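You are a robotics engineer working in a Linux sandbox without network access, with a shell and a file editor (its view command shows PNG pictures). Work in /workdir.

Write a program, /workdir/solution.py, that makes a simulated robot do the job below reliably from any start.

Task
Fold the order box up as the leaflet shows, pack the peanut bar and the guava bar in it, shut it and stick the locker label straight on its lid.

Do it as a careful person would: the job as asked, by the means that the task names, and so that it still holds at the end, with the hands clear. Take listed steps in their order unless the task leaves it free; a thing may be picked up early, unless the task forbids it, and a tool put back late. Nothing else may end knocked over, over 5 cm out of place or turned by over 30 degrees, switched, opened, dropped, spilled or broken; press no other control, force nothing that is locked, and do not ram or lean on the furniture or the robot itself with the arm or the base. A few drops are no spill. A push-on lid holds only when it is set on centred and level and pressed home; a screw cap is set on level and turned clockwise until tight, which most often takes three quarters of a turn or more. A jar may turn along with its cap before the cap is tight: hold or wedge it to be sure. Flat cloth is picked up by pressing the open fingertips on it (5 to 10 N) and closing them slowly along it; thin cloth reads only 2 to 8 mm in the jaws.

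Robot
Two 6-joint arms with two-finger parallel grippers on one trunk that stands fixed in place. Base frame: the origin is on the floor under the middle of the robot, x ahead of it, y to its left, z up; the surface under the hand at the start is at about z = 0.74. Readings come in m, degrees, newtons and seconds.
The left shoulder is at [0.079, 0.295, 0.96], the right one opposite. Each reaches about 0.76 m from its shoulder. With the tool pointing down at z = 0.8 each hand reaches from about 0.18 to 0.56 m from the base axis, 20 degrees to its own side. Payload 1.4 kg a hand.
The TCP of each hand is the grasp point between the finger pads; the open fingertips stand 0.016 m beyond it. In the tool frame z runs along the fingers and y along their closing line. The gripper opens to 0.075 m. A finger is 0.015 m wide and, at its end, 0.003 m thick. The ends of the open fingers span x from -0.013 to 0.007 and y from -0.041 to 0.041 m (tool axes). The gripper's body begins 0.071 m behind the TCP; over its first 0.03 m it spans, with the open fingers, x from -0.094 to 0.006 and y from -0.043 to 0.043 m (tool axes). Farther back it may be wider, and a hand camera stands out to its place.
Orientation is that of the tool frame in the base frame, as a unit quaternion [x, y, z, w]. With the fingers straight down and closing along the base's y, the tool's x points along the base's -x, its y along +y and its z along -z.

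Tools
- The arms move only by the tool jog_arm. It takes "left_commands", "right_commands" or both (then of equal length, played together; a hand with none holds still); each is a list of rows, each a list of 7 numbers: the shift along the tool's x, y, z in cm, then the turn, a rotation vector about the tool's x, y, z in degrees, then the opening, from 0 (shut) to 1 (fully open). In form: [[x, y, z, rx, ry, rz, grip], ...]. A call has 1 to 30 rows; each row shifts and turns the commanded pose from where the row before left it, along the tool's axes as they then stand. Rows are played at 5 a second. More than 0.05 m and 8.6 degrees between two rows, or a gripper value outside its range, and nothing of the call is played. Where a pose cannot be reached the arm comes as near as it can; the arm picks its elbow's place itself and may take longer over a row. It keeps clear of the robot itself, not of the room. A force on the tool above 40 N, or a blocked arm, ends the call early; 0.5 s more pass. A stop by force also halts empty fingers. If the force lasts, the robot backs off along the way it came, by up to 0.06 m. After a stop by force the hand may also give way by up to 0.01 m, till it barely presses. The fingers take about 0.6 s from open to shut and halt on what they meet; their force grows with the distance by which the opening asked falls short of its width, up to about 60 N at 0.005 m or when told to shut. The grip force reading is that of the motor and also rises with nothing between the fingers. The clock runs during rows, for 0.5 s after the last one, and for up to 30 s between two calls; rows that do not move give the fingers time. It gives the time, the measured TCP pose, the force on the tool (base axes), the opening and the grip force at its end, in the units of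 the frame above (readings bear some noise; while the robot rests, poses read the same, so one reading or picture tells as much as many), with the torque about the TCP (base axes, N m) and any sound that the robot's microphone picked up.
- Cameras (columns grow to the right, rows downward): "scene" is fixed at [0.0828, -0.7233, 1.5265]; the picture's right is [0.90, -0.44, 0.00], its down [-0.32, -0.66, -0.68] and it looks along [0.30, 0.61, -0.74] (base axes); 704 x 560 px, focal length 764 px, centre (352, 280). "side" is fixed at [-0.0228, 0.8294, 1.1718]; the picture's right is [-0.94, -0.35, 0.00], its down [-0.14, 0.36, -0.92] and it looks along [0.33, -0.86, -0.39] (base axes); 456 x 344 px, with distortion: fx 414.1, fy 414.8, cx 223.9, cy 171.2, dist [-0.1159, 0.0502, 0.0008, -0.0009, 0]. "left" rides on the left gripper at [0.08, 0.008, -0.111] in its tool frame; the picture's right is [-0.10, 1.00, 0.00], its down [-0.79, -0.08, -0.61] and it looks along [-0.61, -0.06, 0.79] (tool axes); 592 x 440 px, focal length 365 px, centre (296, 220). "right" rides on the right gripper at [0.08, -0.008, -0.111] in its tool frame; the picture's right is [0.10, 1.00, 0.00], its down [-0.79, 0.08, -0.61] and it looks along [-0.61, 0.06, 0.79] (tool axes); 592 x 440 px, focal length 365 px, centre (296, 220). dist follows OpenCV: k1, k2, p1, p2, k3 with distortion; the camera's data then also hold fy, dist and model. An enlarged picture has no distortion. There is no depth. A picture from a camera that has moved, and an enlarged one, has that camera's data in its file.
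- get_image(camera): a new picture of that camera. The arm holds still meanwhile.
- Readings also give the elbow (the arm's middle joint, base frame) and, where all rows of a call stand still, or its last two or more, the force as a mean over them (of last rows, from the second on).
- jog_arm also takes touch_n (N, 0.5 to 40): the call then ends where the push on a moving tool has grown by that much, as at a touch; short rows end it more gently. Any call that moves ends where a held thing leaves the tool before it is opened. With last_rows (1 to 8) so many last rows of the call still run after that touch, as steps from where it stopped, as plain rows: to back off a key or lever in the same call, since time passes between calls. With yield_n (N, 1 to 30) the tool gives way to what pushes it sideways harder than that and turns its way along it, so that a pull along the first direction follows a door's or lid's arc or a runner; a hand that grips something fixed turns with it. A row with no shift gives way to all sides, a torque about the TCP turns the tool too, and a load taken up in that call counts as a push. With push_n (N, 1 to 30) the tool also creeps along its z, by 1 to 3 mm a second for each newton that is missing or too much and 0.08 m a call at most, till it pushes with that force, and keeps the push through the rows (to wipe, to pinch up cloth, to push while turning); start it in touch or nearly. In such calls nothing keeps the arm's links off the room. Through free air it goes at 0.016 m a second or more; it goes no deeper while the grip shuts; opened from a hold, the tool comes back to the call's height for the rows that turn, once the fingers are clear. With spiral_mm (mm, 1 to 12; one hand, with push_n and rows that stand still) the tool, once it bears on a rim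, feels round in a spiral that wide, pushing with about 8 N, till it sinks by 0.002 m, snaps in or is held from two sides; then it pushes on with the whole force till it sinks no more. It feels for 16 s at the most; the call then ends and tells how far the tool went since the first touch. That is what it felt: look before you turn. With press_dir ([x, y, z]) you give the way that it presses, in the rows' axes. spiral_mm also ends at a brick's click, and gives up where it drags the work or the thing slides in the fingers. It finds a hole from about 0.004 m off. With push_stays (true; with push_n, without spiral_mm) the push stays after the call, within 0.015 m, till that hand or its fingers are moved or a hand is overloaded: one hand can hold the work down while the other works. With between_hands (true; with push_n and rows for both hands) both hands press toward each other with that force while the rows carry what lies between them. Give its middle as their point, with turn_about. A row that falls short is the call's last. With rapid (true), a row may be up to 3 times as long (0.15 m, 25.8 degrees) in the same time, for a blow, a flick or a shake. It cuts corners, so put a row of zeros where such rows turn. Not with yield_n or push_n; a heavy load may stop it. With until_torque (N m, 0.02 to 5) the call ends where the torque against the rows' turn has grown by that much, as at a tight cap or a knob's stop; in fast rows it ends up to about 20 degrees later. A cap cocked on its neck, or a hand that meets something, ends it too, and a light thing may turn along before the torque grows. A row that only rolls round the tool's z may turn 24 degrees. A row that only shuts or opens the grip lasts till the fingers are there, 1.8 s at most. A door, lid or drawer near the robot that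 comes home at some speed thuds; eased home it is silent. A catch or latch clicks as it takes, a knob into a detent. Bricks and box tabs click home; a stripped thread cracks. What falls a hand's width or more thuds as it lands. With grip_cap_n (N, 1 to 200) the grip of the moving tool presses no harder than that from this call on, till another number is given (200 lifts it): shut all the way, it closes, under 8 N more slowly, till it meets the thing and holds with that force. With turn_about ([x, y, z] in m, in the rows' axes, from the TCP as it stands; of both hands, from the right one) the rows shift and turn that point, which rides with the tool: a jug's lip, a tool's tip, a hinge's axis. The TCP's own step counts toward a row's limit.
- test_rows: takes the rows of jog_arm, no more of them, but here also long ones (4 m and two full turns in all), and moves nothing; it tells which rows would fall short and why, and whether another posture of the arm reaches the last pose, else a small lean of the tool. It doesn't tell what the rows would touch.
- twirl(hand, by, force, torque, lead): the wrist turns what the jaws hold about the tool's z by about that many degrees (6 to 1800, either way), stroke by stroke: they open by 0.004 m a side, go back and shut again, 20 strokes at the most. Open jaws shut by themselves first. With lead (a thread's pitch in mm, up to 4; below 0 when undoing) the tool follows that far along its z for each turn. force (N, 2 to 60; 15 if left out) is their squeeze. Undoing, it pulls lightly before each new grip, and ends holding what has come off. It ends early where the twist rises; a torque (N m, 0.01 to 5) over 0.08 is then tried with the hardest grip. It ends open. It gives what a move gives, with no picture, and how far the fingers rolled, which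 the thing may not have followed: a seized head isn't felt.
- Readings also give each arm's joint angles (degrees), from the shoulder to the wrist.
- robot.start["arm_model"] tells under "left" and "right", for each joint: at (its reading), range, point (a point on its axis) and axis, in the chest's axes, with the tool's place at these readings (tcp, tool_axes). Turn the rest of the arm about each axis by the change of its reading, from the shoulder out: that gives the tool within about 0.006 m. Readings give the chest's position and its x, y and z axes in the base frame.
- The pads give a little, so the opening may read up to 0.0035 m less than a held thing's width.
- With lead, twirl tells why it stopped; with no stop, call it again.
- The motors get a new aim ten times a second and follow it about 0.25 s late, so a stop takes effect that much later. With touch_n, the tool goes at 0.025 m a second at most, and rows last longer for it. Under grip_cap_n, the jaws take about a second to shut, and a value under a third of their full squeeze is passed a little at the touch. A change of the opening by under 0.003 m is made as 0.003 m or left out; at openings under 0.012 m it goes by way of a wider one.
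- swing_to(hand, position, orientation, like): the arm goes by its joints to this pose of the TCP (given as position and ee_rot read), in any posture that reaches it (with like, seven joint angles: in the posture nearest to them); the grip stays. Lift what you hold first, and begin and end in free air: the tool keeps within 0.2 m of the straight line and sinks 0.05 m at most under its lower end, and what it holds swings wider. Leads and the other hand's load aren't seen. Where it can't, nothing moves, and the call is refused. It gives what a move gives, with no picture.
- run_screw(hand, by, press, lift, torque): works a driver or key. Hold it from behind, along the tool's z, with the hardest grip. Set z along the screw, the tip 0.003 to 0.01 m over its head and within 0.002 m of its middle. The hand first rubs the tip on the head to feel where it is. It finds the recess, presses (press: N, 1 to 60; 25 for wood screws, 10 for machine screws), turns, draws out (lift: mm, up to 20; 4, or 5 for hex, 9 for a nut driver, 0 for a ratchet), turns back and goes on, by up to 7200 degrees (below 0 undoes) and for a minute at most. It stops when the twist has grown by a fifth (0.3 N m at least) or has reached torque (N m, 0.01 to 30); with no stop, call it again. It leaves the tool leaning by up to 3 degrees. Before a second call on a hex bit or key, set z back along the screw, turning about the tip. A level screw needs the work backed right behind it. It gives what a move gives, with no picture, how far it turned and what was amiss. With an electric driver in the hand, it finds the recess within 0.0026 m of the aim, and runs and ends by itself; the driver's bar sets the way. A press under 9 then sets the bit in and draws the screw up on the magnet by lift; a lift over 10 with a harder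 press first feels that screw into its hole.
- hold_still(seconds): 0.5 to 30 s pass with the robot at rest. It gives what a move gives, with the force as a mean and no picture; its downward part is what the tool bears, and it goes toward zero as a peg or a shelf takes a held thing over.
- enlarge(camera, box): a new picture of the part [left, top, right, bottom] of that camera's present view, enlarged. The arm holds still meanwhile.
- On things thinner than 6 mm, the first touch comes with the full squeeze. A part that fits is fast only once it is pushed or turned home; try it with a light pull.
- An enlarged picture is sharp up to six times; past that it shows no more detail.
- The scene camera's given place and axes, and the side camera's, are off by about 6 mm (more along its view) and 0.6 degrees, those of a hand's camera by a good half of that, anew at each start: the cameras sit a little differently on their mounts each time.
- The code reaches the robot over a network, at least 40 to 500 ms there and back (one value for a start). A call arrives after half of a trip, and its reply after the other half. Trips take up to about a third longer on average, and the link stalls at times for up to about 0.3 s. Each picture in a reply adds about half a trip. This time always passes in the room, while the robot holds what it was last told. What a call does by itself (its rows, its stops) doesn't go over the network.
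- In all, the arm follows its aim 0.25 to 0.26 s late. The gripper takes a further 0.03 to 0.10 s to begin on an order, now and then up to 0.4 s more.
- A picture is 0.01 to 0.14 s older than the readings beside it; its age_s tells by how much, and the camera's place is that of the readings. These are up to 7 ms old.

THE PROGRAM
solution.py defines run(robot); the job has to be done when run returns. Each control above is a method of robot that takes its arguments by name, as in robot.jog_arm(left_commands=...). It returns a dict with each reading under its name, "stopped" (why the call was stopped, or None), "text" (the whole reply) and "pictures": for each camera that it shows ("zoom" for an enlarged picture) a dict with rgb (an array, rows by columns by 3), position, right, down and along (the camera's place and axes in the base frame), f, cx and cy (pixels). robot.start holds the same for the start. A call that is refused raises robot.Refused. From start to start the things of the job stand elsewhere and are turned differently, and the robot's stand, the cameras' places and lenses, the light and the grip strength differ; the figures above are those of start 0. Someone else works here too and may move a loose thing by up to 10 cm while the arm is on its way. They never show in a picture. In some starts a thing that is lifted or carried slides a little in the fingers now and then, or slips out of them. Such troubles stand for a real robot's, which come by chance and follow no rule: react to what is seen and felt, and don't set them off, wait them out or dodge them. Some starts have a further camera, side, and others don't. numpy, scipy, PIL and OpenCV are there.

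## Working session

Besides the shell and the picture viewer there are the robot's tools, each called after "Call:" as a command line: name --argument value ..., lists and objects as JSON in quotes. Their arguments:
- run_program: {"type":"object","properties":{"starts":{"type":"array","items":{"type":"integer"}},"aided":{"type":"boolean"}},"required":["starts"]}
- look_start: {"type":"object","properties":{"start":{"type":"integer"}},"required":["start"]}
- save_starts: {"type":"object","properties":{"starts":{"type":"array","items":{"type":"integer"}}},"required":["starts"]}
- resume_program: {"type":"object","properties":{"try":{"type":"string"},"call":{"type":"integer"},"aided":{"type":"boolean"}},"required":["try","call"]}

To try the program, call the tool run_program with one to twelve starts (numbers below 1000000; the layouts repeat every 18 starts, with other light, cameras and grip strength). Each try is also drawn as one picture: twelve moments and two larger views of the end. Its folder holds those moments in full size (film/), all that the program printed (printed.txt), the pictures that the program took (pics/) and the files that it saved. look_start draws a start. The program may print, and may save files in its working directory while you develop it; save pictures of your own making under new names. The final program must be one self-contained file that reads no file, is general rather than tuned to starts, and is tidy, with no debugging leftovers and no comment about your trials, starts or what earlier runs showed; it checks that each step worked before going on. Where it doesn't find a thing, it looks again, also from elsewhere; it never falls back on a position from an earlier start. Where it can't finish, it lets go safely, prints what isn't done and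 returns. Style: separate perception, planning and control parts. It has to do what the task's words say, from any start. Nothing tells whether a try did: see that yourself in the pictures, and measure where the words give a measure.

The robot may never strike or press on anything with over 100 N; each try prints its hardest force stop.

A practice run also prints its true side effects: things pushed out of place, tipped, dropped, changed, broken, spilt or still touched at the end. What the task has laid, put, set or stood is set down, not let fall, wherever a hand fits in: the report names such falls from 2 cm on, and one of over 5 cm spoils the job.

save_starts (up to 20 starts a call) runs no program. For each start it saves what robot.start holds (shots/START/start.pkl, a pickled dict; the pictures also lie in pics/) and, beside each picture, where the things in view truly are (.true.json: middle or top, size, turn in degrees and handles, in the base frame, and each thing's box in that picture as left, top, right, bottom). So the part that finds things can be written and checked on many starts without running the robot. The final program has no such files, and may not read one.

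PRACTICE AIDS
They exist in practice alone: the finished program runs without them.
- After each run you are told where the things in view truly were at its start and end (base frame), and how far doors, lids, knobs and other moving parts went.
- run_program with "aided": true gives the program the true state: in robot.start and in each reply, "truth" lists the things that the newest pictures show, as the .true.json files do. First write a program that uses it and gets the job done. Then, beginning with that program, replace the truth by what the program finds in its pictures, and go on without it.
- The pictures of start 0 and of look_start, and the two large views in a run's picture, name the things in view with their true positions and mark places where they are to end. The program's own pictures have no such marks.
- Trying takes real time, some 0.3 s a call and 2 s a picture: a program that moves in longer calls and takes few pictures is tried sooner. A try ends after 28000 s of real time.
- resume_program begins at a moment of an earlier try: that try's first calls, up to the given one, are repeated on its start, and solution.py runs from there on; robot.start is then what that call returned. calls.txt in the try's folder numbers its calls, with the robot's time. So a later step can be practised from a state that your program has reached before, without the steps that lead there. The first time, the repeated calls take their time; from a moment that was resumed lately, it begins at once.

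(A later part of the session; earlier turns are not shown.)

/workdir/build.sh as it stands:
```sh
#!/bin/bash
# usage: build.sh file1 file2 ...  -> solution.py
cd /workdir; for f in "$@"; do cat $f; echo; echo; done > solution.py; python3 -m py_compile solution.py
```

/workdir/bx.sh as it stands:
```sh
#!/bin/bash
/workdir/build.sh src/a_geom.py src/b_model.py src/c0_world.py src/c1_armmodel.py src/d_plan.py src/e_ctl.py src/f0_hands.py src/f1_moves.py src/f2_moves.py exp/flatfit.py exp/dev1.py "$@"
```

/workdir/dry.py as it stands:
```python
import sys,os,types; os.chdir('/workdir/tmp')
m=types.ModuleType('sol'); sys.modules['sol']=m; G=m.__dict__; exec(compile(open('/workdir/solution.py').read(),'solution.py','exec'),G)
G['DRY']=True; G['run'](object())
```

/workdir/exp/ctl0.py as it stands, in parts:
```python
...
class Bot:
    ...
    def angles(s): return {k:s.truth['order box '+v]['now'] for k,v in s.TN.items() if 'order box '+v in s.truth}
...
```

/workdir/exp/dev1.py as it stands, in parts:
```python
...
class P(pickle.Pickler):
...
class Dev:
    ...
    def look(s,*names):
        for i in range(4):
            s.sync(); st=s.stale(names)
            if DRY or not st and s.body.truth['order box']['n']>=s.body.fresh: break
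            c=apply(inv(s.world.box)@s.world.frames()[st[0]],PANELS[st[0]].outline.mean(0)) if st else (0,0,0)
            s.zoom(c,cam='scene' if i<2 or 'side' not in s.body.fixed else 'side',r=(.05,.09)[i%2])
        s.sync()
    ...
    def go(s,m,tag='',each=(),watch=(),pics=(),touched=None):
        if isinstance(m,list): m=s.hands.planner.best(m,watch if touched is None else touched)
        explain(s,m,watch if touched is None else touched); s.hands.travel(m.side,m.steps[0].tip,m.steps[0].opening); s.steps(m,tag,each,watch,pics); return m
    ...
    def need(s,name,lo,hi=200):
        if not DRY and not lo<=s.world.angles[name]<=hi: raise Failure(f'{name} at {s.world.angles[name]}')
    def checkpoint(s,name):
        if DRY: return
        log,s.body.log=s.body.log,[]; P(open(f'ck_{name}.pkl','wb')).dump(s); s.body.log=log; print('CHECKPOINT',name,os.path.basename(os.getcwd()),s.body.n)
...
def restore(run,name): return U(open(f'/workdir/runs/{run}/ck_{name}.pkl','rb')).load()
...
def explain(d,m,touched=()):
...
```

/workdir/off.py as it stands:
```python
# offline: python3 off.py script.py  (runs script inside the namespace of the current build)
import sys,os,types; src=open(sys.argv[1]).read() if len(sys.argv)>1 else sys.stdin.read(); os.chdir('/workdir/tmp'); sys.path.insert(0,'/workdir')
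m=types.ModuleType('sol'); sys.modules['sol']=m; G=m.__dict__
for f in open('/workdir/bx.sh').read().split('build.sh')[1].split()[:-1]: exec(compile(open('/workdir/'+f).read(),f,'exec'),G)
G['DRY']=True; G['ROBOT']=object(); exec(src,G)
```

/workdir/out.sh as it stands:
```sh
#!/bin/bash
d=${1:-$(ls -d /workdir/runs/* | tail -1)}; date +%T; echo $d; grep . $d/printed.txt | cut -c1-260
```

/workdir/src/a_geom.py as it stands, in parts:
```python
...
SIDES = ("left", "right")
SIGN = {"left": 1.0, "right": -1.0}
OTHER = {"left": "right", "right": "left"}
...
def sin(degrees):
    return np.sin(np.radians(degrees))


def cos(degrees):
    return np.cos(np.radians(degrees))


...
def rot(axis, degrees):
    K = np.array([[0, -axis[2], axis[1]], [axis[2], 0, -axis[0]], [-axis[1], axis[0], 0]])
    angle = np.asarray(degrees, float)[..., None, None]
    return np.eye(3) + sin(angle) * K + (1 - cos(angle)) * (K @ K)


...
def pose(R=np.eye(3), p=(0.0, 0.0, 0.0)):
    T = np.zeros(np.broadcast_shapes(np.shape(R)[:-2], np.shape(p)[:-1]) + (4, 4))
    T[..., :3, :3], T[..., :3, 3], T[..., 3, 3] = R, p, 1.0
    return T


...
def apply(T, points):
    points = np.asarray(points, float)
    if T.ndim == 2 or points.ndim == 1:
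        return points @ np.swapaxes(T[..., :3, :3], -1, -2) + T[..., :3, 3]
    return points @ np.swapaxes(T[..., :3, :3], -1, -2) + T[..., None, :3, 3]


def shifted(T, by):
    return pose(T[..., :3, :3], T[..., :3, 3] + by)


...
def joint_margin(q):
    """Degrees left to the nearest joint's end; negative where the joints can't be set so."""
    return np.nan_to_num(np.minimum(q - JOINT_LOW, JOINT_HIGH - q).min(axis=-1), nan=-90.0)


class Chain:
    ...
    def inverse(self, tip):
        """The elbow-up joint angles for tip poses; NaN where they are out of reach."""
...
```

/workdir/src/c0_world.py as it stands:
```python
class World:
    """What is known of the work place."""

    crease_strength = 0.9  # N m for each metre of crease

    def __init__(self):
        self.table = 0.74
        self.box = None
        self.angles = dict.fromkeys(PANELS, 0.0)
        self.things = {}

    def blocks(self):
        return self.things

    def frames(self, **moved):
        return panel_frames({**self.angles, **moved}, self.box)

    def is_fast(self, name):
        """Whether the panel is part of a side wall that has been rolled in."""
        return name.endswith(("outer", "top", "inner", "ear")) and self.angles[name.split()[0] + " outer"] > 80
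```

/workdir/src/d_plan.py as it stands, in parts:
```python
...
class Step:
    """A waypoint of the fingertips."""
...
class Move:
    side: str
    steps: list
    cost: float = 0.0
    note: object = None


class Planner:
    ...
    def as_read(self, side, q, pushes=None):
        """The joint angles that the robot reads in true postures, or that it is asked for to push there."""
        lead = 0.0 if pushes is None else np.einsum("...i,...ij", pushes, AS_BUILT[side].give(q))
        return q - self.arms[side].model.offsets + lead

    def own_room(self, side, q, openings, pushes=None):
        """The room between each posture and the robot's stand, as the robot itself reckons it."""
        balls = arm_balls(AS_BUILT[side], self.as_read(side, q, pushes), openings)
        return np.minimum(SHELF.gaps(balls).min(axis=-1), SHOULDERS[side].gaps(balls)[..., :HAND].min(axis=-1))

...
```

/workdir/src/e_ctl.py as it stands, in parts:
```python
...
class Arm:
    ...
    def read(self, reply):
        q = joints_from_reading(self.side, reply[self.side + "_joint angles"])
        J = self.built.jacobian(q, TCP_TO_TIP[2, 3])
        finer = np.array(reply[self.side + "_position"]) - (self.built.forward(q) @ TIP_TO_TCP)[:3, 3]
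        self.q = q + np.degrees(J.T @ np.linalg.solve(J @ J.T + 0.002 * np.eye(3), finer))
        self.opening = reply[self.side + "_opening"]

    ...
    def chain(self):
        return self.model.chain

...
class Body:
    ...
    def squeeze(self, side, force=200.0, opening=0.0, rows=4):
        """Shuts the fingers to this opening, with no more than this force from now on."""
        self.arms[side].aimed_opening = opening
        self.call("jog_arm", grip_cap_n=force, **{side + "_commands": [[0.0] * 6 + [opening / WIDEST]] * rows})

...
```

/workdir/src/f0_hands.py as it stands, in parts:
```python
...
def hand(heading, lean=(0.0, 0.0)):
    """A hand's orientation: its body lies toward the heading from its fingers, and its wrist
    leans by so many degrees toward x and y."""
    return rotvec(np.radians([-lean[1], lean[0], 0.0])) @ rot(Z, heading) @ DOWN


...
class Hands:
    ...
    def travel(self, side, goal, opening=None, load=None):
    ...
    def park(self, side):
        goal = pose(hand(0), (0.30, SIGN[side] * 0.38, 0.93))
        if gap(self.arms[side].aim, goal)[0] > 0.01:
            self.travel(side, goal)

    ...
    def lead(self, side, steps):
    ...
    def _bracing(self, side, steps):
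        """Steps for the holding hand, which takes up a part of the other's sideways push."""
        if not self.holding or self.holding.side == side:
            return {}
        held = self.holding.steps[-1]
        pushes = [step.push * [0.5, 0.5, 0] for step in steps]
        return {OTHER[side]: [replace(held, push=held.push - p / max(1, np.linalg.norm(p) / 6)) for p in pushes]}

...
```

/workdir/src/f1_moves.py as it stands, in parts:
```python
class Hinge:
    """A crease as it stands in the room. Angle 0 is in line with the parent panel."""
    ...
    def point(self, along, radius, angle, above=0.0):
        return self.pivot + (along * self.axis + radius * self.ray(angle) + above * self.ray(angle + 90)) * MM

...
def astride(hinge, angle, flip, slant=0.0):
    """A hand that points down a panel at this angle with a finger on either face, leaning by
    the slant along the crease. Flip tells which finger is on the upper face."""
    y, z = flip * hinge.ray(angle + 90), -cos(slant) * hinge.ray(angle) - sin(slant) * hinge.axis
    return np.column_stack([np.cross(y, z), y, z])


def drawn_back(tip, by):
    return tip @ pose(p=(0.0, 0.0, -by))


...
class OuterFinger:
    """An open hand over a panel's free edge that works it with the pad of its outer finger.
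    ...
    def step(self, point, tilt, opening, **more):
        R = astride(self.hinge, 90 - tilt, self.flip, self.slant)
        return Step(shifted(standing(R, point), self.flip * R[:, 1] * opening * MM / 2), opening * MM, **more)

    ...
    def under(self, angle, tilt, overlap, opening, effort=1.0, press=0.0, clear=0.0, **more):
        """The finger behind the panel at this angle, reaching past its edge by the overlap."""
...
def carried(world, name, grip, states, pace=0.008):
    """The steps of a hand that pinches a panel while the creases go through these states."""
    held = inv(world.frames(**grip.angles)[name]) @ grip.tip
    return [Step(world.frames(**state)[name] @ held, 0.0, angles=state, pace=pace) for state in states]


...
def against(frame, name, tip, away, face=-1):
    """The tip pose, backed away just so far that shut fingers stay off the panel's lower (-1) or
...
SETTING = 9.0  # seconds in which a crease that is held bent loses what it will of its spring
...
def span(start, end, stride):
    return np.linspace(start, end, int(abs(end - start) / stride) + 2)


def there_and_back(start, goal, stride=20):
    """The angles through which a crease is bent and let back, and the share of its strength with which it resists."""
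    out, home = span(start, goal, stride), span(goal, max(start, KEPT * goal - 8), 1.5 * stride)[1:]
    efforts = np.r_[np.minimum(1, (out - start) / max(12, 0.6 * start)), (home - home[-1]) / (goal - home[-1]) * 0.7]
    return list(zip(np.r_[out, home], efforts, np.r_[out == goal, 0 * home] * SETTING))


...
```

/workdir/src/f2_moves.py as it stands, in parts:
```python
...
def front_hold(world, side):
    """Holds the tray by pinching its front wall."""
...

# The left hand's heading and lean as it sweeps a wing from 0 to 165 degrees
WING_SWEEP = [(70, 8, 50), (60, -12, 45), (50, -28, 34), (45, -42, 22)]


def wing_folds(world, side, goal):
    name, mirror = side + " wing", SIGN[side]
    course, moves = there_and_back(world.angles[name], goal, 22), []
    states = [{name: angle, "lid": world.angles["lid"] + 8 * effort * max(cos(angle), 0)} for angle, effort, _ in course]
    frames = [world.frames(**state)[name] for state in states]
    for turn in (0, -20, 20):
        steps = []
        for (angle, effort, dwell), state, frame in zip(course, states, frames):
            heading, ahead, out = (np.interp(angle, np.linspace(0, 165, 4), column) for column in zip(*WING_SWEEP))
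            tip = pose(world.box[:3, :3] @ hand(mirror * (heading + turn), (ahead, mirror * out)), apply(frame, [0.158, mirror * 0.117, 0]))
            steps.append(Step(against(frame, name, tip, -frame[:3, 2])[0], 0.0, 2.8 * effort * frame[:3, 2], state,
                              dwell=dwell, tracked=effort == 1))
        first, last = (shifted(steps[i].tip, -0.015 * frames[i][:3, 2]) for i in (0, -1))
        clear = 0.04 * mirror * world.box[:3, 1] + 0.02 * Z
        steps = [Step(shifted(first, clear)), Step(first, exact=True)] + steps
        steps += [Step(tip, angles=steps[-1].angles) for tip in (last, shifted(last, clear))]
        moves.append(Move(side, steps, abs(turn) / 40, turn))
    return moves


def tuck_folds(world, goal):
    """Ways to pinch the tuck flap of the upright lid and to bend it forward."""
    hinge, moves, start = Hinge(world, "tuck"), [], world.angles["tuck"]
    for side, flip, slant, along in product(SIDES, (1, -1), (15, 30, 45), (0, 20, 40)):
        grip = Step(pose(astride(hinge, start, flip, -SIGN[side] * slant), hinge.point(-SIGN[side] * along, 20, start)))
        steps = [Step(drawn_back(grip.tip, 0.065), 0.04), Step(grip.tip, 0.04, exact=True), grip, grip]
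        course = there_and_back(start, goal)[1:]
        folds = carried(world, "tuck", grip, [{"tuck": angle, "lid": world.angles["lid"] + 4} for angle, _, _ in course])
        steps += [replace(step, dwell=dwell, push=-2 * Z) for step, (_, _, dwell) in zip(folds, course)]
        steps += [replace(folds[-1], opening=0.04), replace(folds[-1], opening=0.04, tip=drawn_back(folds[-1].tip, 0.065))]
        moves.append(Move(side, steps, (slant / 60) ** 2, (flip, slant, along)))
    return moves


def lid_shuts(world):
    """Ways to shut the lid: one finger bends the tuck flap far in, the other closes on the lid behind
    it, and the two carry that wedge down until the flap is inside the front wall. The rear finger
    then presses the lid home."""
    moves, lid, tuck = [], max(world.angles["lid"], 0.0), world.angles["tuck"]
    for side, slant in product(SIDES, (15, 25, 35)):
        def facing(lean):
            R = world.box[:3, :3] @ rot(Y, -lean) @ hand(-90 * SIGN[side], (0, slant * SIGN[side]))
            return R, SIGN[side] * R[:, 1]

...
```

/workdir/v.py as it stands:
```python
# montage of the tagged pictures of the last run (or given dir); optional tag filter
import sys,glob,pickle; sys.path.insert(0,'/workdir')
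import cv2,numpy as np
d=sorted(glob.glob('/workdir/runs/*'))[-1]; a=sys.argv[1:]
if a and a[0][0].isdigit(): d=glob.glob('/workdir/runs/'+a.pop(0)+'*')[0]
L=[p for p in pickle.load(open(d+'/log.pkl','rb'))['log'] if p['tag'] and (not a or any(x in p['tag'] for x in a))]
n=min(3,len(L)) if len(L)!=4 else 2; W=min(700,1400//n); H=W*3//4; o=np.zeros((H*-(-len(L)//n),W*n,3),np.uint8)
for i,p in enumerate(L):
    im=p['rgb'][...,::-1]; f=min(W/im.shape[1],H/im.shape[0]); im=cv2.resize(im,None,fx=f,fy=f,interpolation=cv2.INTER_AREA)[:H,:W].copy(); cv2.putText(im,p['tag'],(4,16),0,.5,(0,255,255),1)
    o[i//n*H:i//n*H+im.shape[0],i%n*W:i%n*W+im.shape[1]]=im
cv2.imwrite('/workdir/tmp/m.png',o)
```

View /workdir/tmp/m.png

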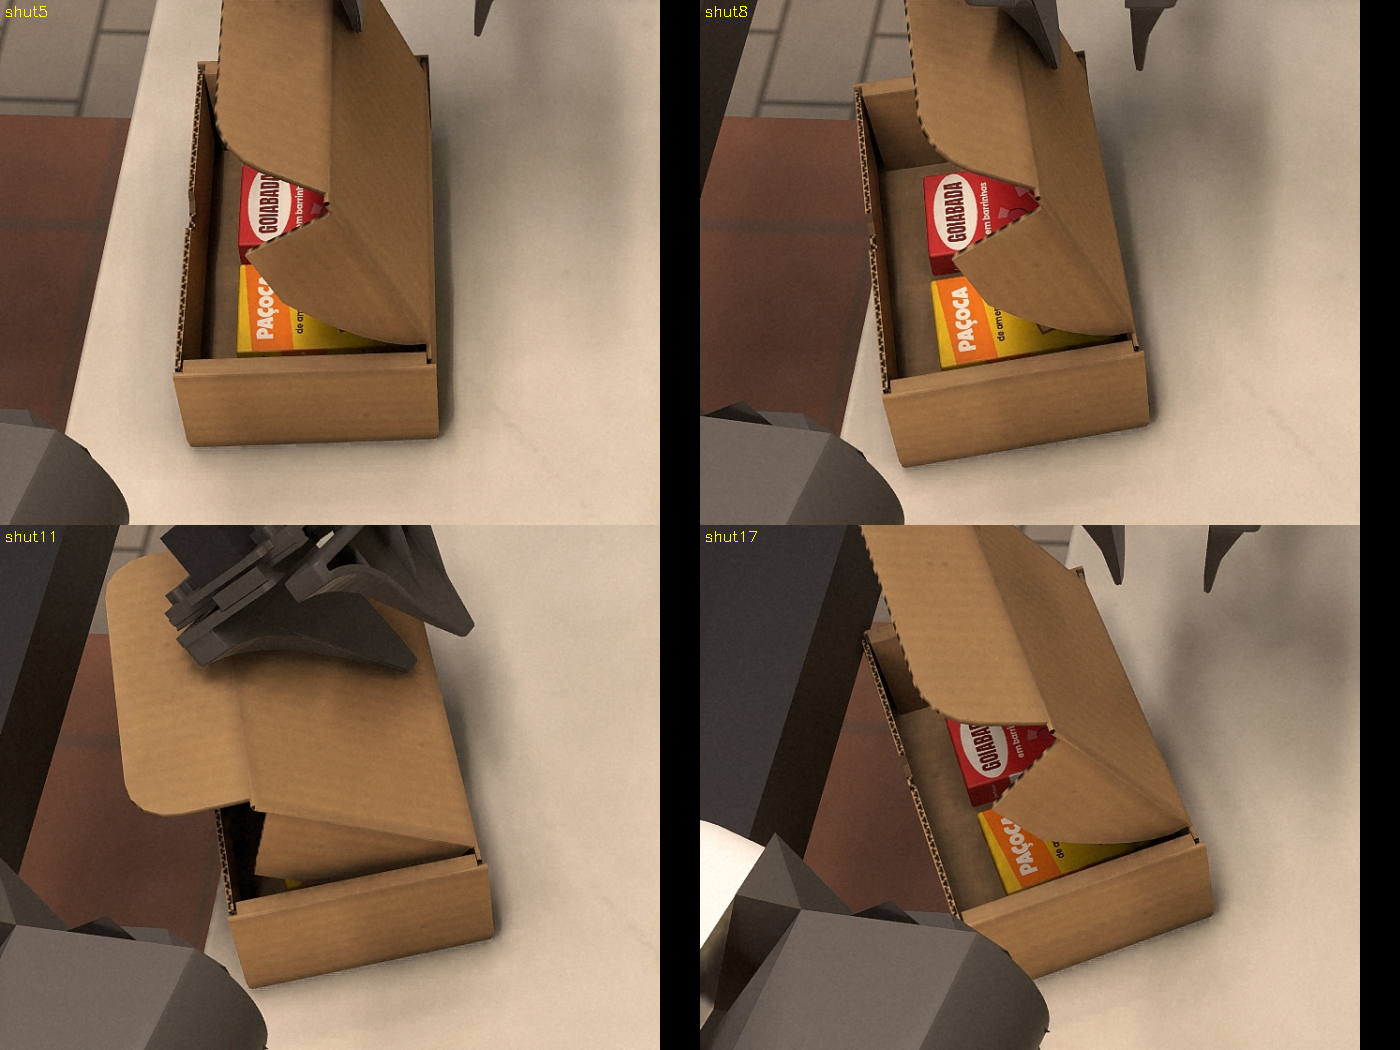

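```bash
cd /workdir && python3 - <<'E'
s=open('src/f2_moves.py').read()
a=s.index('def tuck_folds'); b=s.index('def lid_shuts')
s=s[:a]+'''def tuck_folds(world, goal):
    """Ways to pinch the tuck flap of the upright lid and bend it forward; the upper finger alone then
    presses it on, along the lid, so that the lid's own crease stays as it is."""
    leaning = {"lid": world.angles["lid"] + 7}
    upright, hinge, moves, start = Hinge(world, "tuck"), Hinge(world, "tuck", **leaning), [], world.angles["tuck"]
    for side, flip, slant, along in product(SIDES, (1, -1), (15, 30, 45), (0, 20, 40)):
        finger = OuterFinger(hinge, 53.4, -SIGN[side] * along, flip, -SIGN[side] * slant)

        def pressing(angle, effort, dwell=0.0):
            force = effort * hinge.moment / 0.028
            return finger.under(angle, np.interp(angle, [70, goal], [21, 32]), 25, np.interp(angle, [70, 100], [25, 45]), effort,
                                force * cos(angle) / sin(angle), dwell=dwell, pace=0.004)

        grip = Step(pose(astride(upright, start, flip, finger.slant), upright.point(finger.along, 28, start)))
        steps = [Step(drawn_back(grip.tip, 0.055), 0.04), Step(grip.tip, 0.04, exact=True), grip, grip]
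        steps += [replace(step, push=-2 * Z) for step in carried(world, "tuck", grip, [{"tuck": a, **leaning} for a in span(start, 70, 20)[1:]])]
        steps += [pressing(76, 0.8), pressing(95, 1), pressing(goal, 1, SETTING), pressing(90, 0.3), pressing(70, 0)]
        steps += [replace(steps[-1], tip=drawn_back(shifted(steps[-1].tip, 0.008 * Z), by)) for by in (0.0, 0.055)]
        moves.append(Move(side, steps, (slant / 60) ** 2, (flip, slant, along)))
    return moves


'''+s[b:]
open('src/f2_moves.py','w').write(s)
E
cat > exp/e32.py <<'E'
def main(robot):
    global D
    d=D=restore('074_start4','wings'); w=d.world; H=d.hands
    d.go(tuck_folds(w,118),'tuck',(7,8,9,10),['tuck','lid'],(10,),['tuck']); d.need('tuck',55); d.checkpoint('tuck')
    d.go(lid_shuts(w),'shut',True,['tuck','lid'],(7,10,-1),['tuck','lid']); d.checkpoint('shut')
E
./bx.sh exp/e32.py && python3 dry.py
```

```text
right (1, 45, 0) 0.59 {'shelf': (28, 8)} margin 11
left 25 0.76 {'front': (3, 8), 'ARM': (19, 12)} margin 18
```

Call:
resume_program --try "074_start4" --call 294 --aided true

```text
start 4: the program ran to its end; ended at 840 s after 10 calls; force stops 0; side effects: none; picture: runs/076_start4/film.png
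truly, at the start (base frame, m): order box middle [0.365, 0.065, 0.741], turned -96.0 degrees; peanut bar middle [0.58, 0.353, 0.748], turned 123.0 degrees; order box inside top [0.369, 0.064, 0.743], turned -96.0 degrees; guava bar middle [0.319, 0.309, 0.748], turned 105.0 degrees; locker label middle [0.524, -0.265, 0.815], turned -123.0 degrees; order box right front ear middle [0.269, -0.04, 0.741], turned to -0.0 degrees (shut 90.0, open 0.0); order box right outer wall middle [0.352, -0.057, 0.741], turned to -0.0 degrees (shut 90.0, open 0.0); order box right wall top middle [0.348, -0.089, 0.741], turned to 0.0 degrees (shut 90.0, open 0.0); order box right inner wall middle [0.345, -0.121, 0.741], turned to 0.0 degrees (shut 90.0, open 0.0); order box front wall middle [0.281, 0.074, 0.741], turned to 0.0 degrees (shut 90.0, open 0.0); order box left front ear middle [0.294, 0.188, 0.741], turned to -0.0 degrees (shut 90.0, open 0.0); order box left inner wall middle [0.386, 0.25, 0.741], turned to 0.0 degrees (shut 90.0, open 0.0); order box left wall top middle [0.382, 0.219, 0.741], turned to 0.0 degrees (shut 90.0, open 0.0); order box left outer wall middle [0.379, 0.186, 0.741], turned to -0.0 degrees (shut 90.0, open 0.0); order box right back ear middle [0.436, -0.059, 0.741], turned to 0.0 degrees (shut 90.0, open 0.0); order box back wall middle [0.45, 0.055, 0.741], turned to -0.0 degrees (shut 90.0, open 0.0)
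truly, at the end (base frame, m): order box middle [0.362, 0.038, 0.741], turned -88.0 degrees; peanut bar middle [0.369, 0.01, 0.751], turned 92.0 degrees; guava bar middle [0.365, 0.073, 0.751], turned 92.0 degrees; locker label middle [0.524, -0.265, 0.815], turned -123.0 degrees; order box tuck flap middle [0.379, 0.039, 0.927], turned to 29.2 degrees (shut 90.0, open 0.0); order box right lid wing middle [0.388, -0.04, 0.85], turned to 97.3 degrees (shut 90.0, open 0.0); order box lid middle [0.407, 0.039, 0.853], turned to 9.9 degrees (shut 90.0, open 0.0); order box right wall top middle [0.365, -0.052, 0.799], turned to 90.8 degrees (shut 90.0, open 0.0); order box left lid wing middle [0.383, 0.119, 0.85], turned to 94.6 degrees (shut 90.0, open 0.0); order box right inner wall middle [0.365, -0.048, 0.771], turned to 88.5 degrees (shut 90.0, open 0.0); order box right outer wall middle [0.365, -0.056, 0.771], turned to 89.5 degrees (shut 90.0, open 0.0); order box front wall middle [0.306, 0.036, 0.77], turned to 90.1 degrees (shut 90.0, open 0.0); order box back wall middle [0.418, 0.04, 0.771], turned to 91.3 degrees (shut 90.0, open 0.0); order box left wall top middle [0.359, 0.128, 0.799], turned to 93.3 degrees (shut 90.0, open 0.0); order box left inner wall middle [0.359, 0.124, 0.771], turned to 86.0 degrees (shut 90.0, open 0.0); order box left front ear middle [0.327, 0.127, 0.769], turned to 89.5 degrees (shut 90.0, open 0.0)
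truly, parts that move: order box right front ear turns from 90 (shut) to 0 (open) degrees: -0 at the start, -0 to -0 on the way, -0 at the end; order box right outer wall turns from 90 (shut) to 0 (open) degrees: -0 at the start, -0 to 89.5 on the way, 89.5 at the end; order box right wall top turns from 90 (shut) to 0 (open) degrees: 0 at the start, 0 to 90.8 on the way, 90.8 at the end; order box right inner wall turns from 90 (shut) to 0 (open) degrees: 0 at the start, 0 to 88.5 on the way, 88.5 at the end; order box front wall turns from 90 (shut) to 0 (open) degrees: 0 at the start, 0 to 91.3 on the way, 90.1 at the end; order box left front ear turns from 90 (shut) to 0 (open) degrees: -0 at the start, -0 to 89.5 on the way, 89.5 at the end; order box left inner wall turns from 90 (shut) to 0 (open) degrees: 0 at the start, 0 to 86 on the way, 86 at the end; order box left wall top turns from 90 (shut) to 0 (open) degrees: 0 at the start, 0 to 93.3 on the way, 93.3 at the end
```

```bash
cd /workdir && ./out.sh | sed 's/ lt=93 li=86//; s/front=.. back=.. //' && python3 v.py
```

```text
09:13:02
/workdir/runs/076_start4
right (1, 45, 0) 0.59 {'shelf': (28, 8)} margin 11
298 820s tuck7 box 362,38,1.9 lid=10 tuck=62 lw=95 rw=97 | r 11,-1,177 e-0,4,3 w[-1.1 -1.4 -1.5] o2.3
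299 821s tuck8 box 362,38,1.9 lid=13 tuck=57 lw=95 rw=97 | r 7,-4,161 e0,0,-2 w[-1.3 -0.9 -3.3] o29.2
300 823s tuck9 box 362,38,1.9 lid=14 tuck=55 lw=95 rw=97 | r 6,-4,154 e3,1,6 w[-1.1 -0.5 -5.7] o42.1
303 834s tuck10 box 362,38,1.9 lid=22 tuck=39 lw=95 rw=97 | r 5,-4,141 e1,1,4 w[ 0.7 0.2 -5.7] o45.3
304 840s tuck14 box 362,38,1.9 lid=10 tuck=29 lw=95 rw=97 | r -27,-42,194 e3,1,8 w[-0.7 -0.3 -0.8] o25.3
EXC Failure('tuck at 29.2') [('main', 1541), ('need', 1484)]
```

```bash
cd /workdir && python3 off.py <<'E' 2>&1 | grep -v Warn
d=D=restore('072_start4','packed'); w=d.world; H=d.hands; P=H.planner
for bx,yaw in ((.354,0),(.40,0),(.37,20)):
  w.box=pose(rot(Z,yaw),(bx,.033,.7415)); h=Hinge(w,'tuck'); print(bx,yaw)
  for side in SIDES:
    for flip in (1,-1):
      for slant in (45,60,75,90):
        g=Step(pose(astride(h,0,flip,-SIGN[side]*slant),h.point(-SIGN[side]*45,24,0)))
        st=carried(w,'tuck',g,[{'tuck':a,'lid':8*(a>0)} for a in range(0,151,15)])
        q=d.arms[side].chain.inverse(np.array([s.tip for s in st])); qr=P.as_read(side,q); m=joint_margin(qr); own=P.own_room(side,np.nan_to_num(q),np.zeros(len(q)))
        ok=(m>0)&(own>.008); n=np.argmin(np.r_[ok,False])
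        if n>4: print(side,flip,slant,'to',15*(n-1),'margins',m.astype(int),'own',(own*1e3).astype(int)[4:],np.round(qr[min(n,10)]))
E
```

```text
0.354 0
left 1 45 to 60 margins [  7   7   9  11   7 -18 -46 -64 -75 -81 -86] own [52 12  0  9 30 61 55] [ -16.   33.   76. -102.  -30.  -94.]
left 1 60 to 60 margins [  8   9  11  13  13 -11 -33 -50 -63 -72 -80] own [70 48 42 50 65 80 73] [ -9.  35.  67. -95. -53. -93.]
left 1 75 to 60 margins [  2   5   8  12  13  -3 -19 -33 -46 -57 -67] own [ 98  74  71  81 101  99  93] [ -6.  39.  56. -88. -70. -93.]
left -1 45 to 60 margins [ 37  42  27  13   2 -22 -57 -72 -78 -80 -81] own [ 53  -5 -48 -37 -12  24  26] [ -40.   30.   82. -107.   -7.   83.]
left -1 60 to 60 margins [ 25  32  23  11   2 -24 -53 -67 -74 -77 -79] own [ 44  -4 -27 -17   4  36  44] [ -25.   33.   81. -109.  -36.   84.]
left -1 75 to 60 margins [ 10  14  16  13   6 -19 -41 -54 -63 -68 -71] own [48 16  7 14 31 56 63] [ -14.   34.   75. -104.  -62.   85.]
right 1 45 to 60 margins [ 35  53  38  26  17  -2 -29 -46 -55 -58 -59] own [ 58   2 -16  -5  17  30  19] [ 49.  31.  67. -86.  -4. -86.]
right 1 60 to 60 margins [ 30  41  32  22  15  -6 -28 -42 -50 -54 -55] own [55 15  4 14 34 50 40] [ 38.  33.  68. -90.  22. -86.]
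right 1 75 to 60 margins [ 18  25  29  23  11  -6 -21 -32 -39 -43 -44] own [64 42 37 45 59 72 64] [ 28.  36.  63. -90.  47. -86.]
0.4 0
left 1 45 to 60 margins [  9   9  10  13  16  -8 -33 -52 -63 -71 -77] own [85 52 45 55 76 66 57] [-13.  33.  66. -92. -33. -94.]
left 1 60 to 60 margins [ 10  10  12  14  17  -2 -22 -39 -52 -63 -71] own [111  92  88  95  92  81  73] [ -7.  37.  56. -86. -54. -93.]
left 1 75 to 75 margins [  4   6   9  12  12   4 -10 -24 -37 -48 -59] own [133 119 117 112 104  96  90] [ -5.  47.  44. -95. -71. -89.]
left -1 45 to 60 margins [ 31  48  36  21  11 -13 -44 -61 -68 -72 -73] own [67 11 -7  4 30 40 30] [-32.  29.  74. -97. -14.  84.]
left -1 60 to 60 margins [ 24  30  32  20  12 -13 -39 -55 -63 -68 -71] own [69 28 16 27 49 56 47] [-21.  31.  71. -97. -41.  85.]
left -1 75 to 60 margins [  9  13  15  17  13  -9 -28 -43 -52 -58 -63] own [84 59 52 61 78 74 65] [-12.  34.  64. -93. -65.  85.]
right 1 45 to 75 margins [ 27  54  47  34  25   3 -21 -38 -47 -51 -51] own [81 34 23 35 53 35 21] [  42.   51.   55. -106.    3.  -96.]
right 1 60 to 75 margins [ 29  38  42  31  24   0 -19 -33 -41 -46 -48] own [86 53 47 57 68 53 41] [  32.   50.   56. -103.   27.  -96.]
right 1 75 to 75 margins [ 16  22  26  29  18   1 -12 -23 -30 -34 -37] own [104  84  81  89  85  73  64] [ 24.  48.  51. -97.  51. -96.]
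right 1 90 to 75 margins [  9  10  11  10   6   2  -1  -3 -14 -29 -44] own [129 123 117 110 104  98  94] [ 18.  48.  43. -85.  71. -98.]
right -1 45 to 75 margins [  2   2   5  10  15   4 -16 -32 -44 -51 -56] own [105  79  74  83  76  62  51] [  25.   49.   52. -101.   19.   85.]
0.37 20
left -1 45 to 60 margins [ 49  36  25  15   7 -14 -48 -67 -75 -78 -79] own [ 53  -5 -57 -48 -29   0  20] [-56.  29.  76. -98.  29.  79.]
left -1 60 to 60 margins [ 36  24  15   6   0 -27 -54 -68 -74 -76 -76] own [ 34 -11 -53 -45 -30  -5  27] [ -44.   34.   82. -112.    3.   81.]
right 1 60 to 75 margins [  4  25  26  26  25   7 -17 -36 -47 -54 -56] own [121  87  81  87  66  47  30] [  24.   51.   50. -102.   55.  -92.]
right 1 75 to 75 margins [  2   9   8   8   8   8 -11 -31 -45 -54 -59] own [141 129 111  91  73  57  42] [ 19.  52.  41. -95.  76. -91.]
right -1 45 to 75 margins [  5  26  26  26  26  13 -11 -30 -44 -53 -57] own [132 110 111  91  73  56  40] [ 20.  51.  43. -96.  45.  88.]
right -1 60 to 75 margins [  8  23  22  22  21  20  -3 -22 -37 -48 -56] own [131 122 109  94  79  65  52] [ 17.  53.  32. -87.  63.  89.]
right -1 75 to 90 margins [  4   8   7   6   6   5   4 -16 -33 -46 -56] own [119 113 103  91  80  69  59] [  16.   64.   13. -101.   78.   96.]
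```

```bash
cd /workdir && python3 - <<'E'
s=open('src/f2_moves.py').read()
s=s.replace('leaning = {"lid": world.angles["lid"] + 7}','leaning = {"lid": -3.0}')
s=s.replace('push=-2 * Z) for step in carried(world, "tuck", grip, [{"tuck": a, **leaning} for a in span(start, 70, 20)[1:]])]','push=-5 * Z) for step in carried(world, "tuck", grip, [{"tuck": a, **leaning} for a in span(start, 80, 21)[1:]])]')
s=s.replace('pressing(76, 0.8), pressing(95, 1), pressing(goal','pressing(100, 1.2), pressing(goal').replace("np.interp(angle, [70, goal], [21, 32]), 25, np.interp(angle, [70, 100], [25, 45])","np.interp(angle, [80, goal], [12, 24]), 25, np.interp(angle, [100, goal], [22, 40])").replace('pressing(goal, 1, SETTING)','pressing(goal, 1.2, SETTING)')
open('src/f2_moves.py','w').write(s)
E
sed -i "s/(7,8,9,10),\['tuck','lid'\],(10,)/(7,8,9),['tuck','lid'],(9,)/; s/d.checkpoint('tuck')/H.park('right'); d.checkpoint('tuck')/; s/w,118/w,122/" exp/e32.py; ./bx.sh exp/e32.py && python3 dry.py
```

```text
right (1, 45, 0) 0.56 {} margin 14
left 25 0.76 {'front': (3, 9)} margin 18
```

Call:
resume_program --try "074_start4" --call 294 --aided true

```text
start 4: the program ran to its end; ended at 839 s after 9 calls; force stops 0; side effects: none; picture: runs/077_start4/film.png
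truly, at the start (base frame, m): order box middle [0.365, 0.065, 0.741], turned -96.0 degrees; peanut bar middle [0.58, 0.353, 0.748], turned 123.0 degrees; order box inside top [0.369, 0.064, 0.743], turned -96.0 degrees; guava bar middle [0.319, 0.309, 0.748], turned 105.0 degrees; locker label middle [0.524, -0.265, 0.815], turned -123.0 degrees; order box right front ear middle [0.269, -0.04, 0.741], turned to -0.0 degrees (shut 90.0, open 0.0); order box right outer wall middle [0.352, -0.057, 0.741], turned to -0.0 degrees (shut 90.0, open 0.0); order box right wall top middle [0.348, -0.089, 0.741], turned to 0.0 degrees (shut 90.0, open 0.0); order box right inner wall middle [0.345, -0.121, 0.741], turned to 0.0 degrees (shut 90.0, open 0.0); order box front wall middle [0.281, 0.074, 0.741], turned to 0.0 degrees (shut 90.0, open 0.0); order box left front ear middle [0.294, 0.188, 0.741], turned to -0.0 degrees (shut 90.0, open 0.0); order box left inner wall middle [0.386, 0.25, 0.741], turned to 0.0 degrees (shut 90.0, open 0.0); order box left wall top middle [0.382, 0.219, 0.741], turned to 0.0 degrees (shut 90.0, open 0.0); order box left outer wall middle [0.379, 0.186, 0.741], turned to -0.0 degrees (shut 90.0, open 0.0); order box right back ear middle [0.436, -0.059, 0.741], turned to 0.0 degrees (shut 90.0, open 0.0); order box back wall middle [0.45, 0.055, 0.741], turned to -0.0 degrees (shut 90.0, open 0.0)
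truly, at the end (base frame, m): order box middle [0.362, 0.039, 0.741], turned -89.0 degrees; peanut bar middle [0.368, 0.011, 0.751], turned 92.0 degrees; order box inside top [0.366, 0.039, 0.743], turned -89.0 degrees; guava bar middle [0.364, 0.074, 0.751], turned 92.0 degrees; locker label middle [0.524, -0.265, 0.815], turned -123.0 degrees; order box tuck flap middle [0.396, 0.04, 0.929], turned to 34.8 degrees (shut 90.0, open 0.0); order box right lid wing middle [0.395, -0.039, 0.854], turned to 97.4 degrees (shut 90.0, open 0.0); order box lid middle [0.414, 0.04, 0.854], turned to 1.8 degrees (shut 90.0, open 0.0); order box right wall top middle [0.364, -0.051, 0.799], turned to 90.8 degrees (shut 90.0, open 0.0); order box left lid wing middle [0.391, 0.12, 0.854], turned to 94.6 degrees (shut 90.0, open 0.0); order box right inner wall middle [0.364, -0.047, 0.771], turned to 88.5 degrees (shut 90.0, open 0.0); order box right outer wall middle [0.364, -0.054, 0.771], turned to 89.5 degrees (shut 90.0, open 0.0); order box right front ear middle [0.332, -0.051, 0.769], turned to 89.5 degrees (shut 90.0, open 0.0); order box right back ear middle [0.395, -0.05, 0.769], turned to 89.5 degrees (shut 90.0, open 0.0); order box front wall middle [0.305, 0.038, 0.77], turned to 90.1 degrees (shut 90.0, open 0.0); order box back wall middle [0.418, 0.04, 0.771], turned to 91.3 degrees (shut 90.0, open 0.0)
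truly, parts that move: order box right front ear turns from 90 (shut) to 0 (open) degrees: -0 at the start, -0 to 89.5 on the way, 89.5 at the end; order box right outer wall turns from 90 (shut) to 0 (open) degrees: -0 at the start, -0 to 89.5 on the way, 89.5 at the end; order box right wall top turns from 90 (shut) to 0 (open) degrees: 0 at the start, 0 to 90.8 on the way, 90.8 at the end; order box right inner wall turns from 90 (shut) to 0 (open) degrees: 0 at the start, 0 to 88.5 on the way, 88.5 at the end; order box front wall turns from 90 (shut) to 0 (open) degrees: 0 at the start, 0 to 90.1 on the way, 90.1 at the end; order box left front ear turns from 90 (shut) to 0 (open) degrees: -0 at the start, -0 to -0 on the way, -0 at the end; order box left inner wall turns from 90 (shut) to 0 (open) degrees: 0 at the start, 0 to 86 on the way, 86 at the end; order box left wall top turns from 90 (shut) to 0 (open) degrees: 0 at the start, 0 to 93.3 on the way, 93.3 at the end
```

```bash
cd /workdir && ./out.sh | sed 's/ lt=93 li=86//; s/front=.. back=.. //' && python3 v.py
```

```text
09:17:21
/workdir/runs/077_start4
right (1, 45, 0) 0.56 {} margin 14
297 819s tuck7 box 362,40,1.0 lid=4 tuck=72 lw=95? rw=97 | r 27,-3,177 e-0,4,4 w[-1.4 -1.3 -4.8] o2.3
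298 820s tuck8 box 362,40,1.0 lid=7 tuck=64 lw=95? rw=97 | r 21,-4,166 e-1,3,6 w[ 1.5 1.3 -7.3] o22.3
301 832s tuck9 box 362,40,1.0 lid=13 tuck=48 lw=95? rw=97 | r 20,-3,148 e-0,3,7 w[ 0.9 0.7 -7.6] o40.5
303 839s tuck13 box 362,39,1.5 lid=2 tuck=35 lw=95 lt=93? li=86? rw=97 | r -7,-45,201 e2,-0,6 w[-0.7 -0.1 -0.6] o22.3
EXC Failure('tuck at 34.8') [('main', 1541), ('need', 1484)]
```

```bash
cd /workdir
python3 - <<'E'
s=open('src/f2_moves.py').read()
a=s.index("# The left hand's heading and lean as it sweeps a wing"); b=s.index('def lid_shuts')
s=s[:a]+'''def wing_hold(world, side):
    """Holds the upright lid by pinching a wing that is still flat."""
    frame = world.frames()[side + " wing"]
    tip = pose(world.box[:3, :3] @ hand(-SIGN[side] * 90, (0, SIGN[side] * 50)), apply(frame, [0.185, SIGN[side] * 0.102, 0]))
    return Move(side, [Step(drawn_back(tip, 0.06), 0.04), Step(tip, 0.04, exact=True), Step(tip), Step(tip, 0.0, -6 * Z)])


# The left hand's heading and lean as it sweeps a flap of the upright lid from 0 to 165 degrees
FLAP_SWEEPS = {"wing": [(70, 8, 50), (60, -14, 46), (50, -32, 40), (45, -48, 32)],
               "tuck": [(-90, -4, 38), (-90, -4, 34), (-90, -20, 28), (-90, -40, 25)]}


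def flap_folds(world, side, name, goal):
    kind, mirror = name.split()[-1], SIGN[side]
    spot, force, tilt = ([0.158, mirror * 0.117, 0], 2.8, 8) if kind == "wing" else ([0.262, mirror * 0.038, 0], 3.8, 0)
    course, moves = there_and_back(world.angles[name], goal, 22), []
    states = [{name: angle, "lid": world.angles["lid"] + tilt * effort * max(cos(angle), 0)} for angle, effort, _ in course]
    frames = [world.frames(**state)[name] for state in states]
    for turn in (0, -20, 20):
        steps = []
        for (angle, effort, dwell), state, frame in zip(course, states, frames):
            heading, ahead, out = (np.interp(angle, np.linspace(0, 165, 4), column) for column in zip(*FLAP_SWEEPS[kind]))
            tip = pose(world.box[:3, :3] @ hand(mirror * (heading + turn), (ahead, mirror * out)), apply(frame, spot))
            steps.append(Step(against(frame, name, tip, -frame[:3, 2])[0], 0.0, force * effort * frame[:3, 2], state,
                              dwell=dwell, tracked=effort == 1))
        first, last = (shifted(steps[i].tip, -0.015 * frames[i][:3, 2]) for i in (0, -1))
        clear = 0.04 * mirror * world.box[:3, 1] + 0.025 * Z
        steps = [Step(shifted(first, clear)), Step(first, exact=True)] + steps
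        steps += [Step(tip, angles=steps[-1].angles) for tip in (last, shifted(last, clear))]
        moves.append(Move(side, steps, abs(turn) / 40, turn))
    return moves


'''+s[b:]
open('src/f2_moves.py','w').write(s)
s=open('src/f0_hands.py').read()
s=s.replace("        pushes = [step.push * [0.5, 0.5, 0] for step in steps]","        pushes = [step.push * [1, 1, 0] * self.holding.bracing for step in steps]")
open('src/f0_hands.py','w').write(s)
s=open('src/d_plan.py').read()
s=s.replace("    note: object = None\n","    note: object = None\n    bracing: float = 0.5  # as a hold: the share of the other hand's sideways push that it takes up\n")
open('src/d_plan.py','w').write(s)
s=open('src/f2_moves.py').read()
s=s.replace("Step(tip), Step(tip, 0.0, -6 * Z)])","Step(tip), Step(tip, 0.0, -6 * Z)], bracing=1.7)")
open('src/f2_moves.py','w').write(s)
E
cat > exp/e31.py <<'E'
def main(robot):
    global D
    d=D=restore('072_start4','packed'); w=d.world; H=d.hands
    def hold(h,T):
        o=h.side; explain(d,h,T); H.travel(o,h.steps[0].tip,h.steps[0].opening); H.lead(o,h.steps[1:2]); d.body.squeeze(o,25); H.lead(o,h.steps[3:]); H.holding=h
    def free(): h=H.holding; H.holding=None; H.lead(h.side,h.steps[2::-1])
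    hold(wing_hold(w,'right'),['right wing'])
    d.go(flap_folds(w,'left','tuck',132),'tuck',(3,5,7,9),['tuck','lid'],(9,),['tuck']); free(); H.park('left'); d.look('tuck','lid'); d.need('tuck',60); d.checkpoint('tuck')
    for k in SIDES:
        hold(front_hold(w,OTHER[k]),['front']); n=k+' wing'
        d.go(flap_folds(w,k,n,168),'wing',(10,),[n,'lid'],(),[n])
        free(); H.park(k); H.park(OTHER[k]); d.need(n,80)
    d.look('tuck','lid'); d.checkpoint('wings')
E
./bx.sh exp/e31.py && python3 dry.py
```

```text
right None 0.00 {} margin 32
left 0 0.00 {} margin 27
right None 0.00 {} margin 45
left 20 1.10 {'lid': (8, 10), 'tuck': (3, 10)} margin 13
left None 0.00 {} margin 30
right 20 1.10 {'lid': (8, 10), 'tuck': (3, 10)} margin 13
```

Call:
resume_program --try "072_start4" --call 251 --aided true

```text
start 4: the program ran to its end; ended at 752 s after 23 calls; force stops 0; side effects: none; picture: runs/078_start4/film.png
truly, at the start (base frame, m): order box middle [0.365, 0.065, 0.741], turned -96.0 degrees; peanut bar middle [0.58, 0.353, 0.748], turned 123.0 degrees; order box inside top [0.369, 0.064, 0.743], turned -96.0 degrees; guava bar middle [0.319, 0.309, 0.748], turned 105.0 degrees; locker label middle [0.524, -0.265, 0.815], turned -123.0 degrees; order box right front ear middle [0.269, -0.04, 0.741], turned to -0.0 degrees (shut 90.0, open 0.0); order box right outer wall middle [0.352, -0.057, 0.741], turned to -0.0 degrees (shut 90.0, open 0.0); order box right wall top middle [0.348, -0.089, 0.741], turned to 0.0 degrees (shut 90.0, open 0.0); order box right inner wall middle [0.345, -0.121, 0.741], turned to 0.0 degrees (shut 90.0, open 0.0); order box front wall middle [0.281, 0.074, 0.741], turned to 0.0 degrees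 (shut 90.0, open 0.0); order box left front ear middle [0.294, 0.188, 0.741], turned to -0.0 degrees (shut 90.0, open 0.0); order box left inner wall middle [0.386, 0.25, 0.741], turned to 0.0 degrees (shut 90.0, open 0.0); order box left wall top middle [0.382, 0.219, 0.741], turned to 0.0 degrees (shut 90.0, open 0.0); order box left outer wall middle [0.379, 0.186, 0.741], turned to -0.0 degrees (shut 90.0, open 0.0); order box right back ear middle [0.436, -0.059, 0.741], turned to 0.0 degrees (shut 90.0, open 0.0); order box back wall middle [0.45, 0.055, 0.741], turned to -0.0 degrees (shut 90.0, open 0.0)
truly, at the end (base frame, m): order box middle [0.346, 0.009, 0.741], turned -71.0 degrees; peanut bar middle [0.361, -0.015, 0.751], turned 108.0 degrees; guava bar middle [0.34, 0.045, 0.751], turned 108.0 degrees; locker label middle [0.524, -0.265, 0.815], turned -123.0 degrees; order box right lid wing middle [0.426, -0.073, 0.855], turned to 8.5 degrees (shut 90.0, open 0.0); order box right wall top middle [0.375, -0.076, 0.799], turned to 90.8 degrees (shut 90.0, open 0.0); order box tuck flap middle [0.383, 0.022, 0.932], turned to 23.3 degrees (shut 90.0, open 0.0); order box right outer wall middle [0.376, -0.079, 0.771], turned to 89.5 degrees (shut 90.0, open 0.0); order box right inner wall middle [0.374, -0.073, 0.771], turned to 88.5 degrees (shut 90.0, open 0.0); order box lid middle [0.396, 0.026, 0.854], turned to 1.5 degrees (shut 90.0, open 0.0); order box back wall middle [0.399, 0.027, 0.771], turned to 91.3 degrees (shut 90.0, open 0.0); order box front wall middle [0.293, -0.009, 0.77], turned to 89.5 degrees (shut 90.0, open 0.0); order box left lid wing middle [0.364, 0.124, 0.855], turned to -1.0 degrees (shut 90.0, open 0.0); order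 box left wall top middle [0.318, 0.095, 0.799], turned to 93.3 degrees (shut 90.0, open 0.0); label feeder middle [0.575, -0.298, 0.777], turned -123.0 degrees; order box left inner wall middle [0.319, 0.091, 0.771], turned to 86.0 degrees (shut 90.0, open 0.0)
truly, parts that move: order box right front ear turns from 90 (shut) to 0 (open) degrees: -0 at the start, -0 to -0 on the way, -0 at the end; order box right outer wall turns from 90 (shut) to 0 (open) degrees: -0 at the start, -0 to 89.5 on the way, 89.5 at the end; order box right wall top turns from 90 (shut) to 0 (open) degrees: 0 at the start, 0 to 90.8 on the way, 90.8 at the end; order box right inner wall turns from 90 (shut) to 0 (open) degrees: 0 at the start, 0 to 88.5 on the way, 88.5 at the end; order box front wall turns from 90 (shut) to 0 (open) degrees: 0 at the start, 0 to 89.5 on the way, 89.5 at the end; order box left front ear turns from 90 (shut) to 0 (open) degrees: -0 at the start, -0 to -0 on the way, -0 at the end; order box left inner wall turns from 90 (shut) to 0 (open) degrees: 0 at the start, 0 to 86 on the way, 86 at the end; order box left wall top turns from 90 (shut) to 0 (open) degrees: 0 at the start, 0 to 93.3 on the way, 93.3 at the end
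```

```bash
cd /workdir && ./out.sh | sed 's/ lt=93 li=86//; s/front=.. back=.. //' && python3 v.py
```

```text
09:19:45
/workdir/runs/078_start4
right None 0.00 {} margin 32
left 0 0.00 {} margin 27
259 720s tuck3 box 360,19,14.6 lid=4 tuck=5 lw=-1 rw=13 | l 46,43,201 e-9,-0,-4 w[-2.3 -0.8 -4.5]
261 722s tuck5 box 358,15,17.1 lid=4 tuck=11 lw=-1 rw=16 | l 42,52,191 e5,5,2 w[-0.1 1.1 -0.8]
263 725s tuck7 box 358,15,17.7 lid=5 tuck=29 lw=-1 rw=17 | l 43,45,174 e12,-1,15 w[ 0.4 0.1 -1.2]
268 738s tuck9 box 352,11,20.5 lid=4 tuck=26 lw=-1 rw=20 | l 51,48,166 e11,2,2 w[-2.4 0.3 0.5]
269 742s tuck12 box 350,10,21.3 lid=4 tuck=23 lw=-1? rw=20 | l 66,83,224 e0,0,-0 w[-0.2 0.4 0.1]
EXC Failure('tuck at 23.3') [('main', 1533), ('need', 1472)]
```

```bash
cd /workdir
python3 - <<'E'
s=open('src/f2_moves.py').read()
a=s.index("def wing_hold"); b=s.index('def lid_shuts')
s=s[:a]+'''# The left hand's heading and lean as it sweeps a wing from 0 to 165 degrees
WING_SWEEP = [(70, 8, 50), (60, -12, 45), (50, -28, 34), (45, -42, 22)]


def wing_folds(world, side, goal):
    name, mirror = side + " wing", SIGN[side]
    course, moves = there_and_back(world.angles[name], goal, 22), []
    states = [{name: angle, "lid": world.angles["lid"] + 8 * effort * cos(angle * 0.75)} for angle, effort, _ in course]
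    frames = [world.frames(**state)[name] for state in states]
    for turn in (0, -20, 20):
        steps = []
        for (angle, effort, dwell), state, frame in zip(course, states, frames):
            heading, ahead, out = (np.interp(angle, np.linspace(0, 165, 4), column) for column in zip(*WING_SWEEP))
            tip = pose(world.box[:3, :3] @ hand(mirror * (heading + turn), (ahead, mirror * out)), apply(frame, [0.158, mirror * 0.117, 0]))
            steps.append(Step(against(frame, name, tip, -frame[:3, 2])[0], 0.0, 2.8 * effort * frame[:3, 2], state,
                              dwell=dwell, tracked=effort == 1))
        first, last = (shifted(steps[i].tip, -0.015 * frames[i][:3, 2]) for i in (0, -1))
        clear = 0.04 * mirror * world.box[:3, 1] + 0.02 * Z
        steps = [Step(shifted(first, clear)), Step(first, exact=True)] + steps
        steps += [Step(tip, angles=steps[-1].angles) for tip in (last, shifted(last, clear))]
        moves.append(Move(side, steps, abs(turn) / 40, turn))
    return moves


def tuck_folds(world, goal):
    """Ways to pinch the tuck flap of the upright lid and bend it forward; the upper finger alone then
    presses it on, along the lid, so that the lid's own crease stays as it is."""
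    leaning = {"lid": -3.0}
    upright, hinge, moves, start = Hinge(world, "tuck"), Hinge(world, "tuck", **leaning), [], world.angles["tuck"]
    for side, flip, slant, along in product(SIDES, (1, -1), (15, 30, 45), (0, 20, 40)):
        finger = OuterFinger(hinge, 53.4, -SIGN[side] * along, flip, -SIGN[side] * slant)

        def pressing(angle, force, **more):
            step = finger.under(angle, np.interp(angle, [80, goal], [12, 24]), 17, np.interp(angle, [100, goal], [20, 32]), pace=0.005, **more)
            return replace(step, push=-force * Z)

        grip = Step(pose(astride(upright, start, flip, finger.slant), upright.point(finger.along, 39, start)))
        steps = [Step(drawn_back(grip.tip, 0.05), 0.04), Step(grip.tip, 0.04, exact=True), grip, grip]
        folds = carried(world, "tuck", grip, [{"tuck": a, **leaning} for a in span(start, 80, 21)[1:]])
        steps += [replace(step, push=-6.5 * sin(step.angles["tuck"]) * Z) for step in folds]
        steps += [pressing(105, 6.5), pressing(goal, 6, dwell=SETTING), pressing(95, 1.5), pressing(70, 0)]
        steps += [replace(steps[-1], tip=drawn_back(shifted(steps[-1].tip, 0.008 * Z), by)) for by in (0.0, 0.05)]
        moves.append(Move(side, steps, (slant / 60) ** 2, (flip, slant, along)))
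    return moves


'''+s[b:]
open('src/f2_moves.py','w').write(s)
s=open('src/f0_hands.py').read()
s=s.replace("step.push * [1, 1, 0] * self.holding.bracing","step.push * [0.5, 0.5, 0]")
open('src/f0_hands.py','w').write(s)
import re
s=open('src/d_plan.py').read()
s=re.sub(r"    bracing: .*\n","",s)
open('src/d_plan.py','w').write(s)
E
./bx.sh exp/e32.py && python3 dry.py
```

```text
right (1, 45, 0) 0.58 {} margin 14
left 25 0.76 {'front': (3, 9)} margin 18
```

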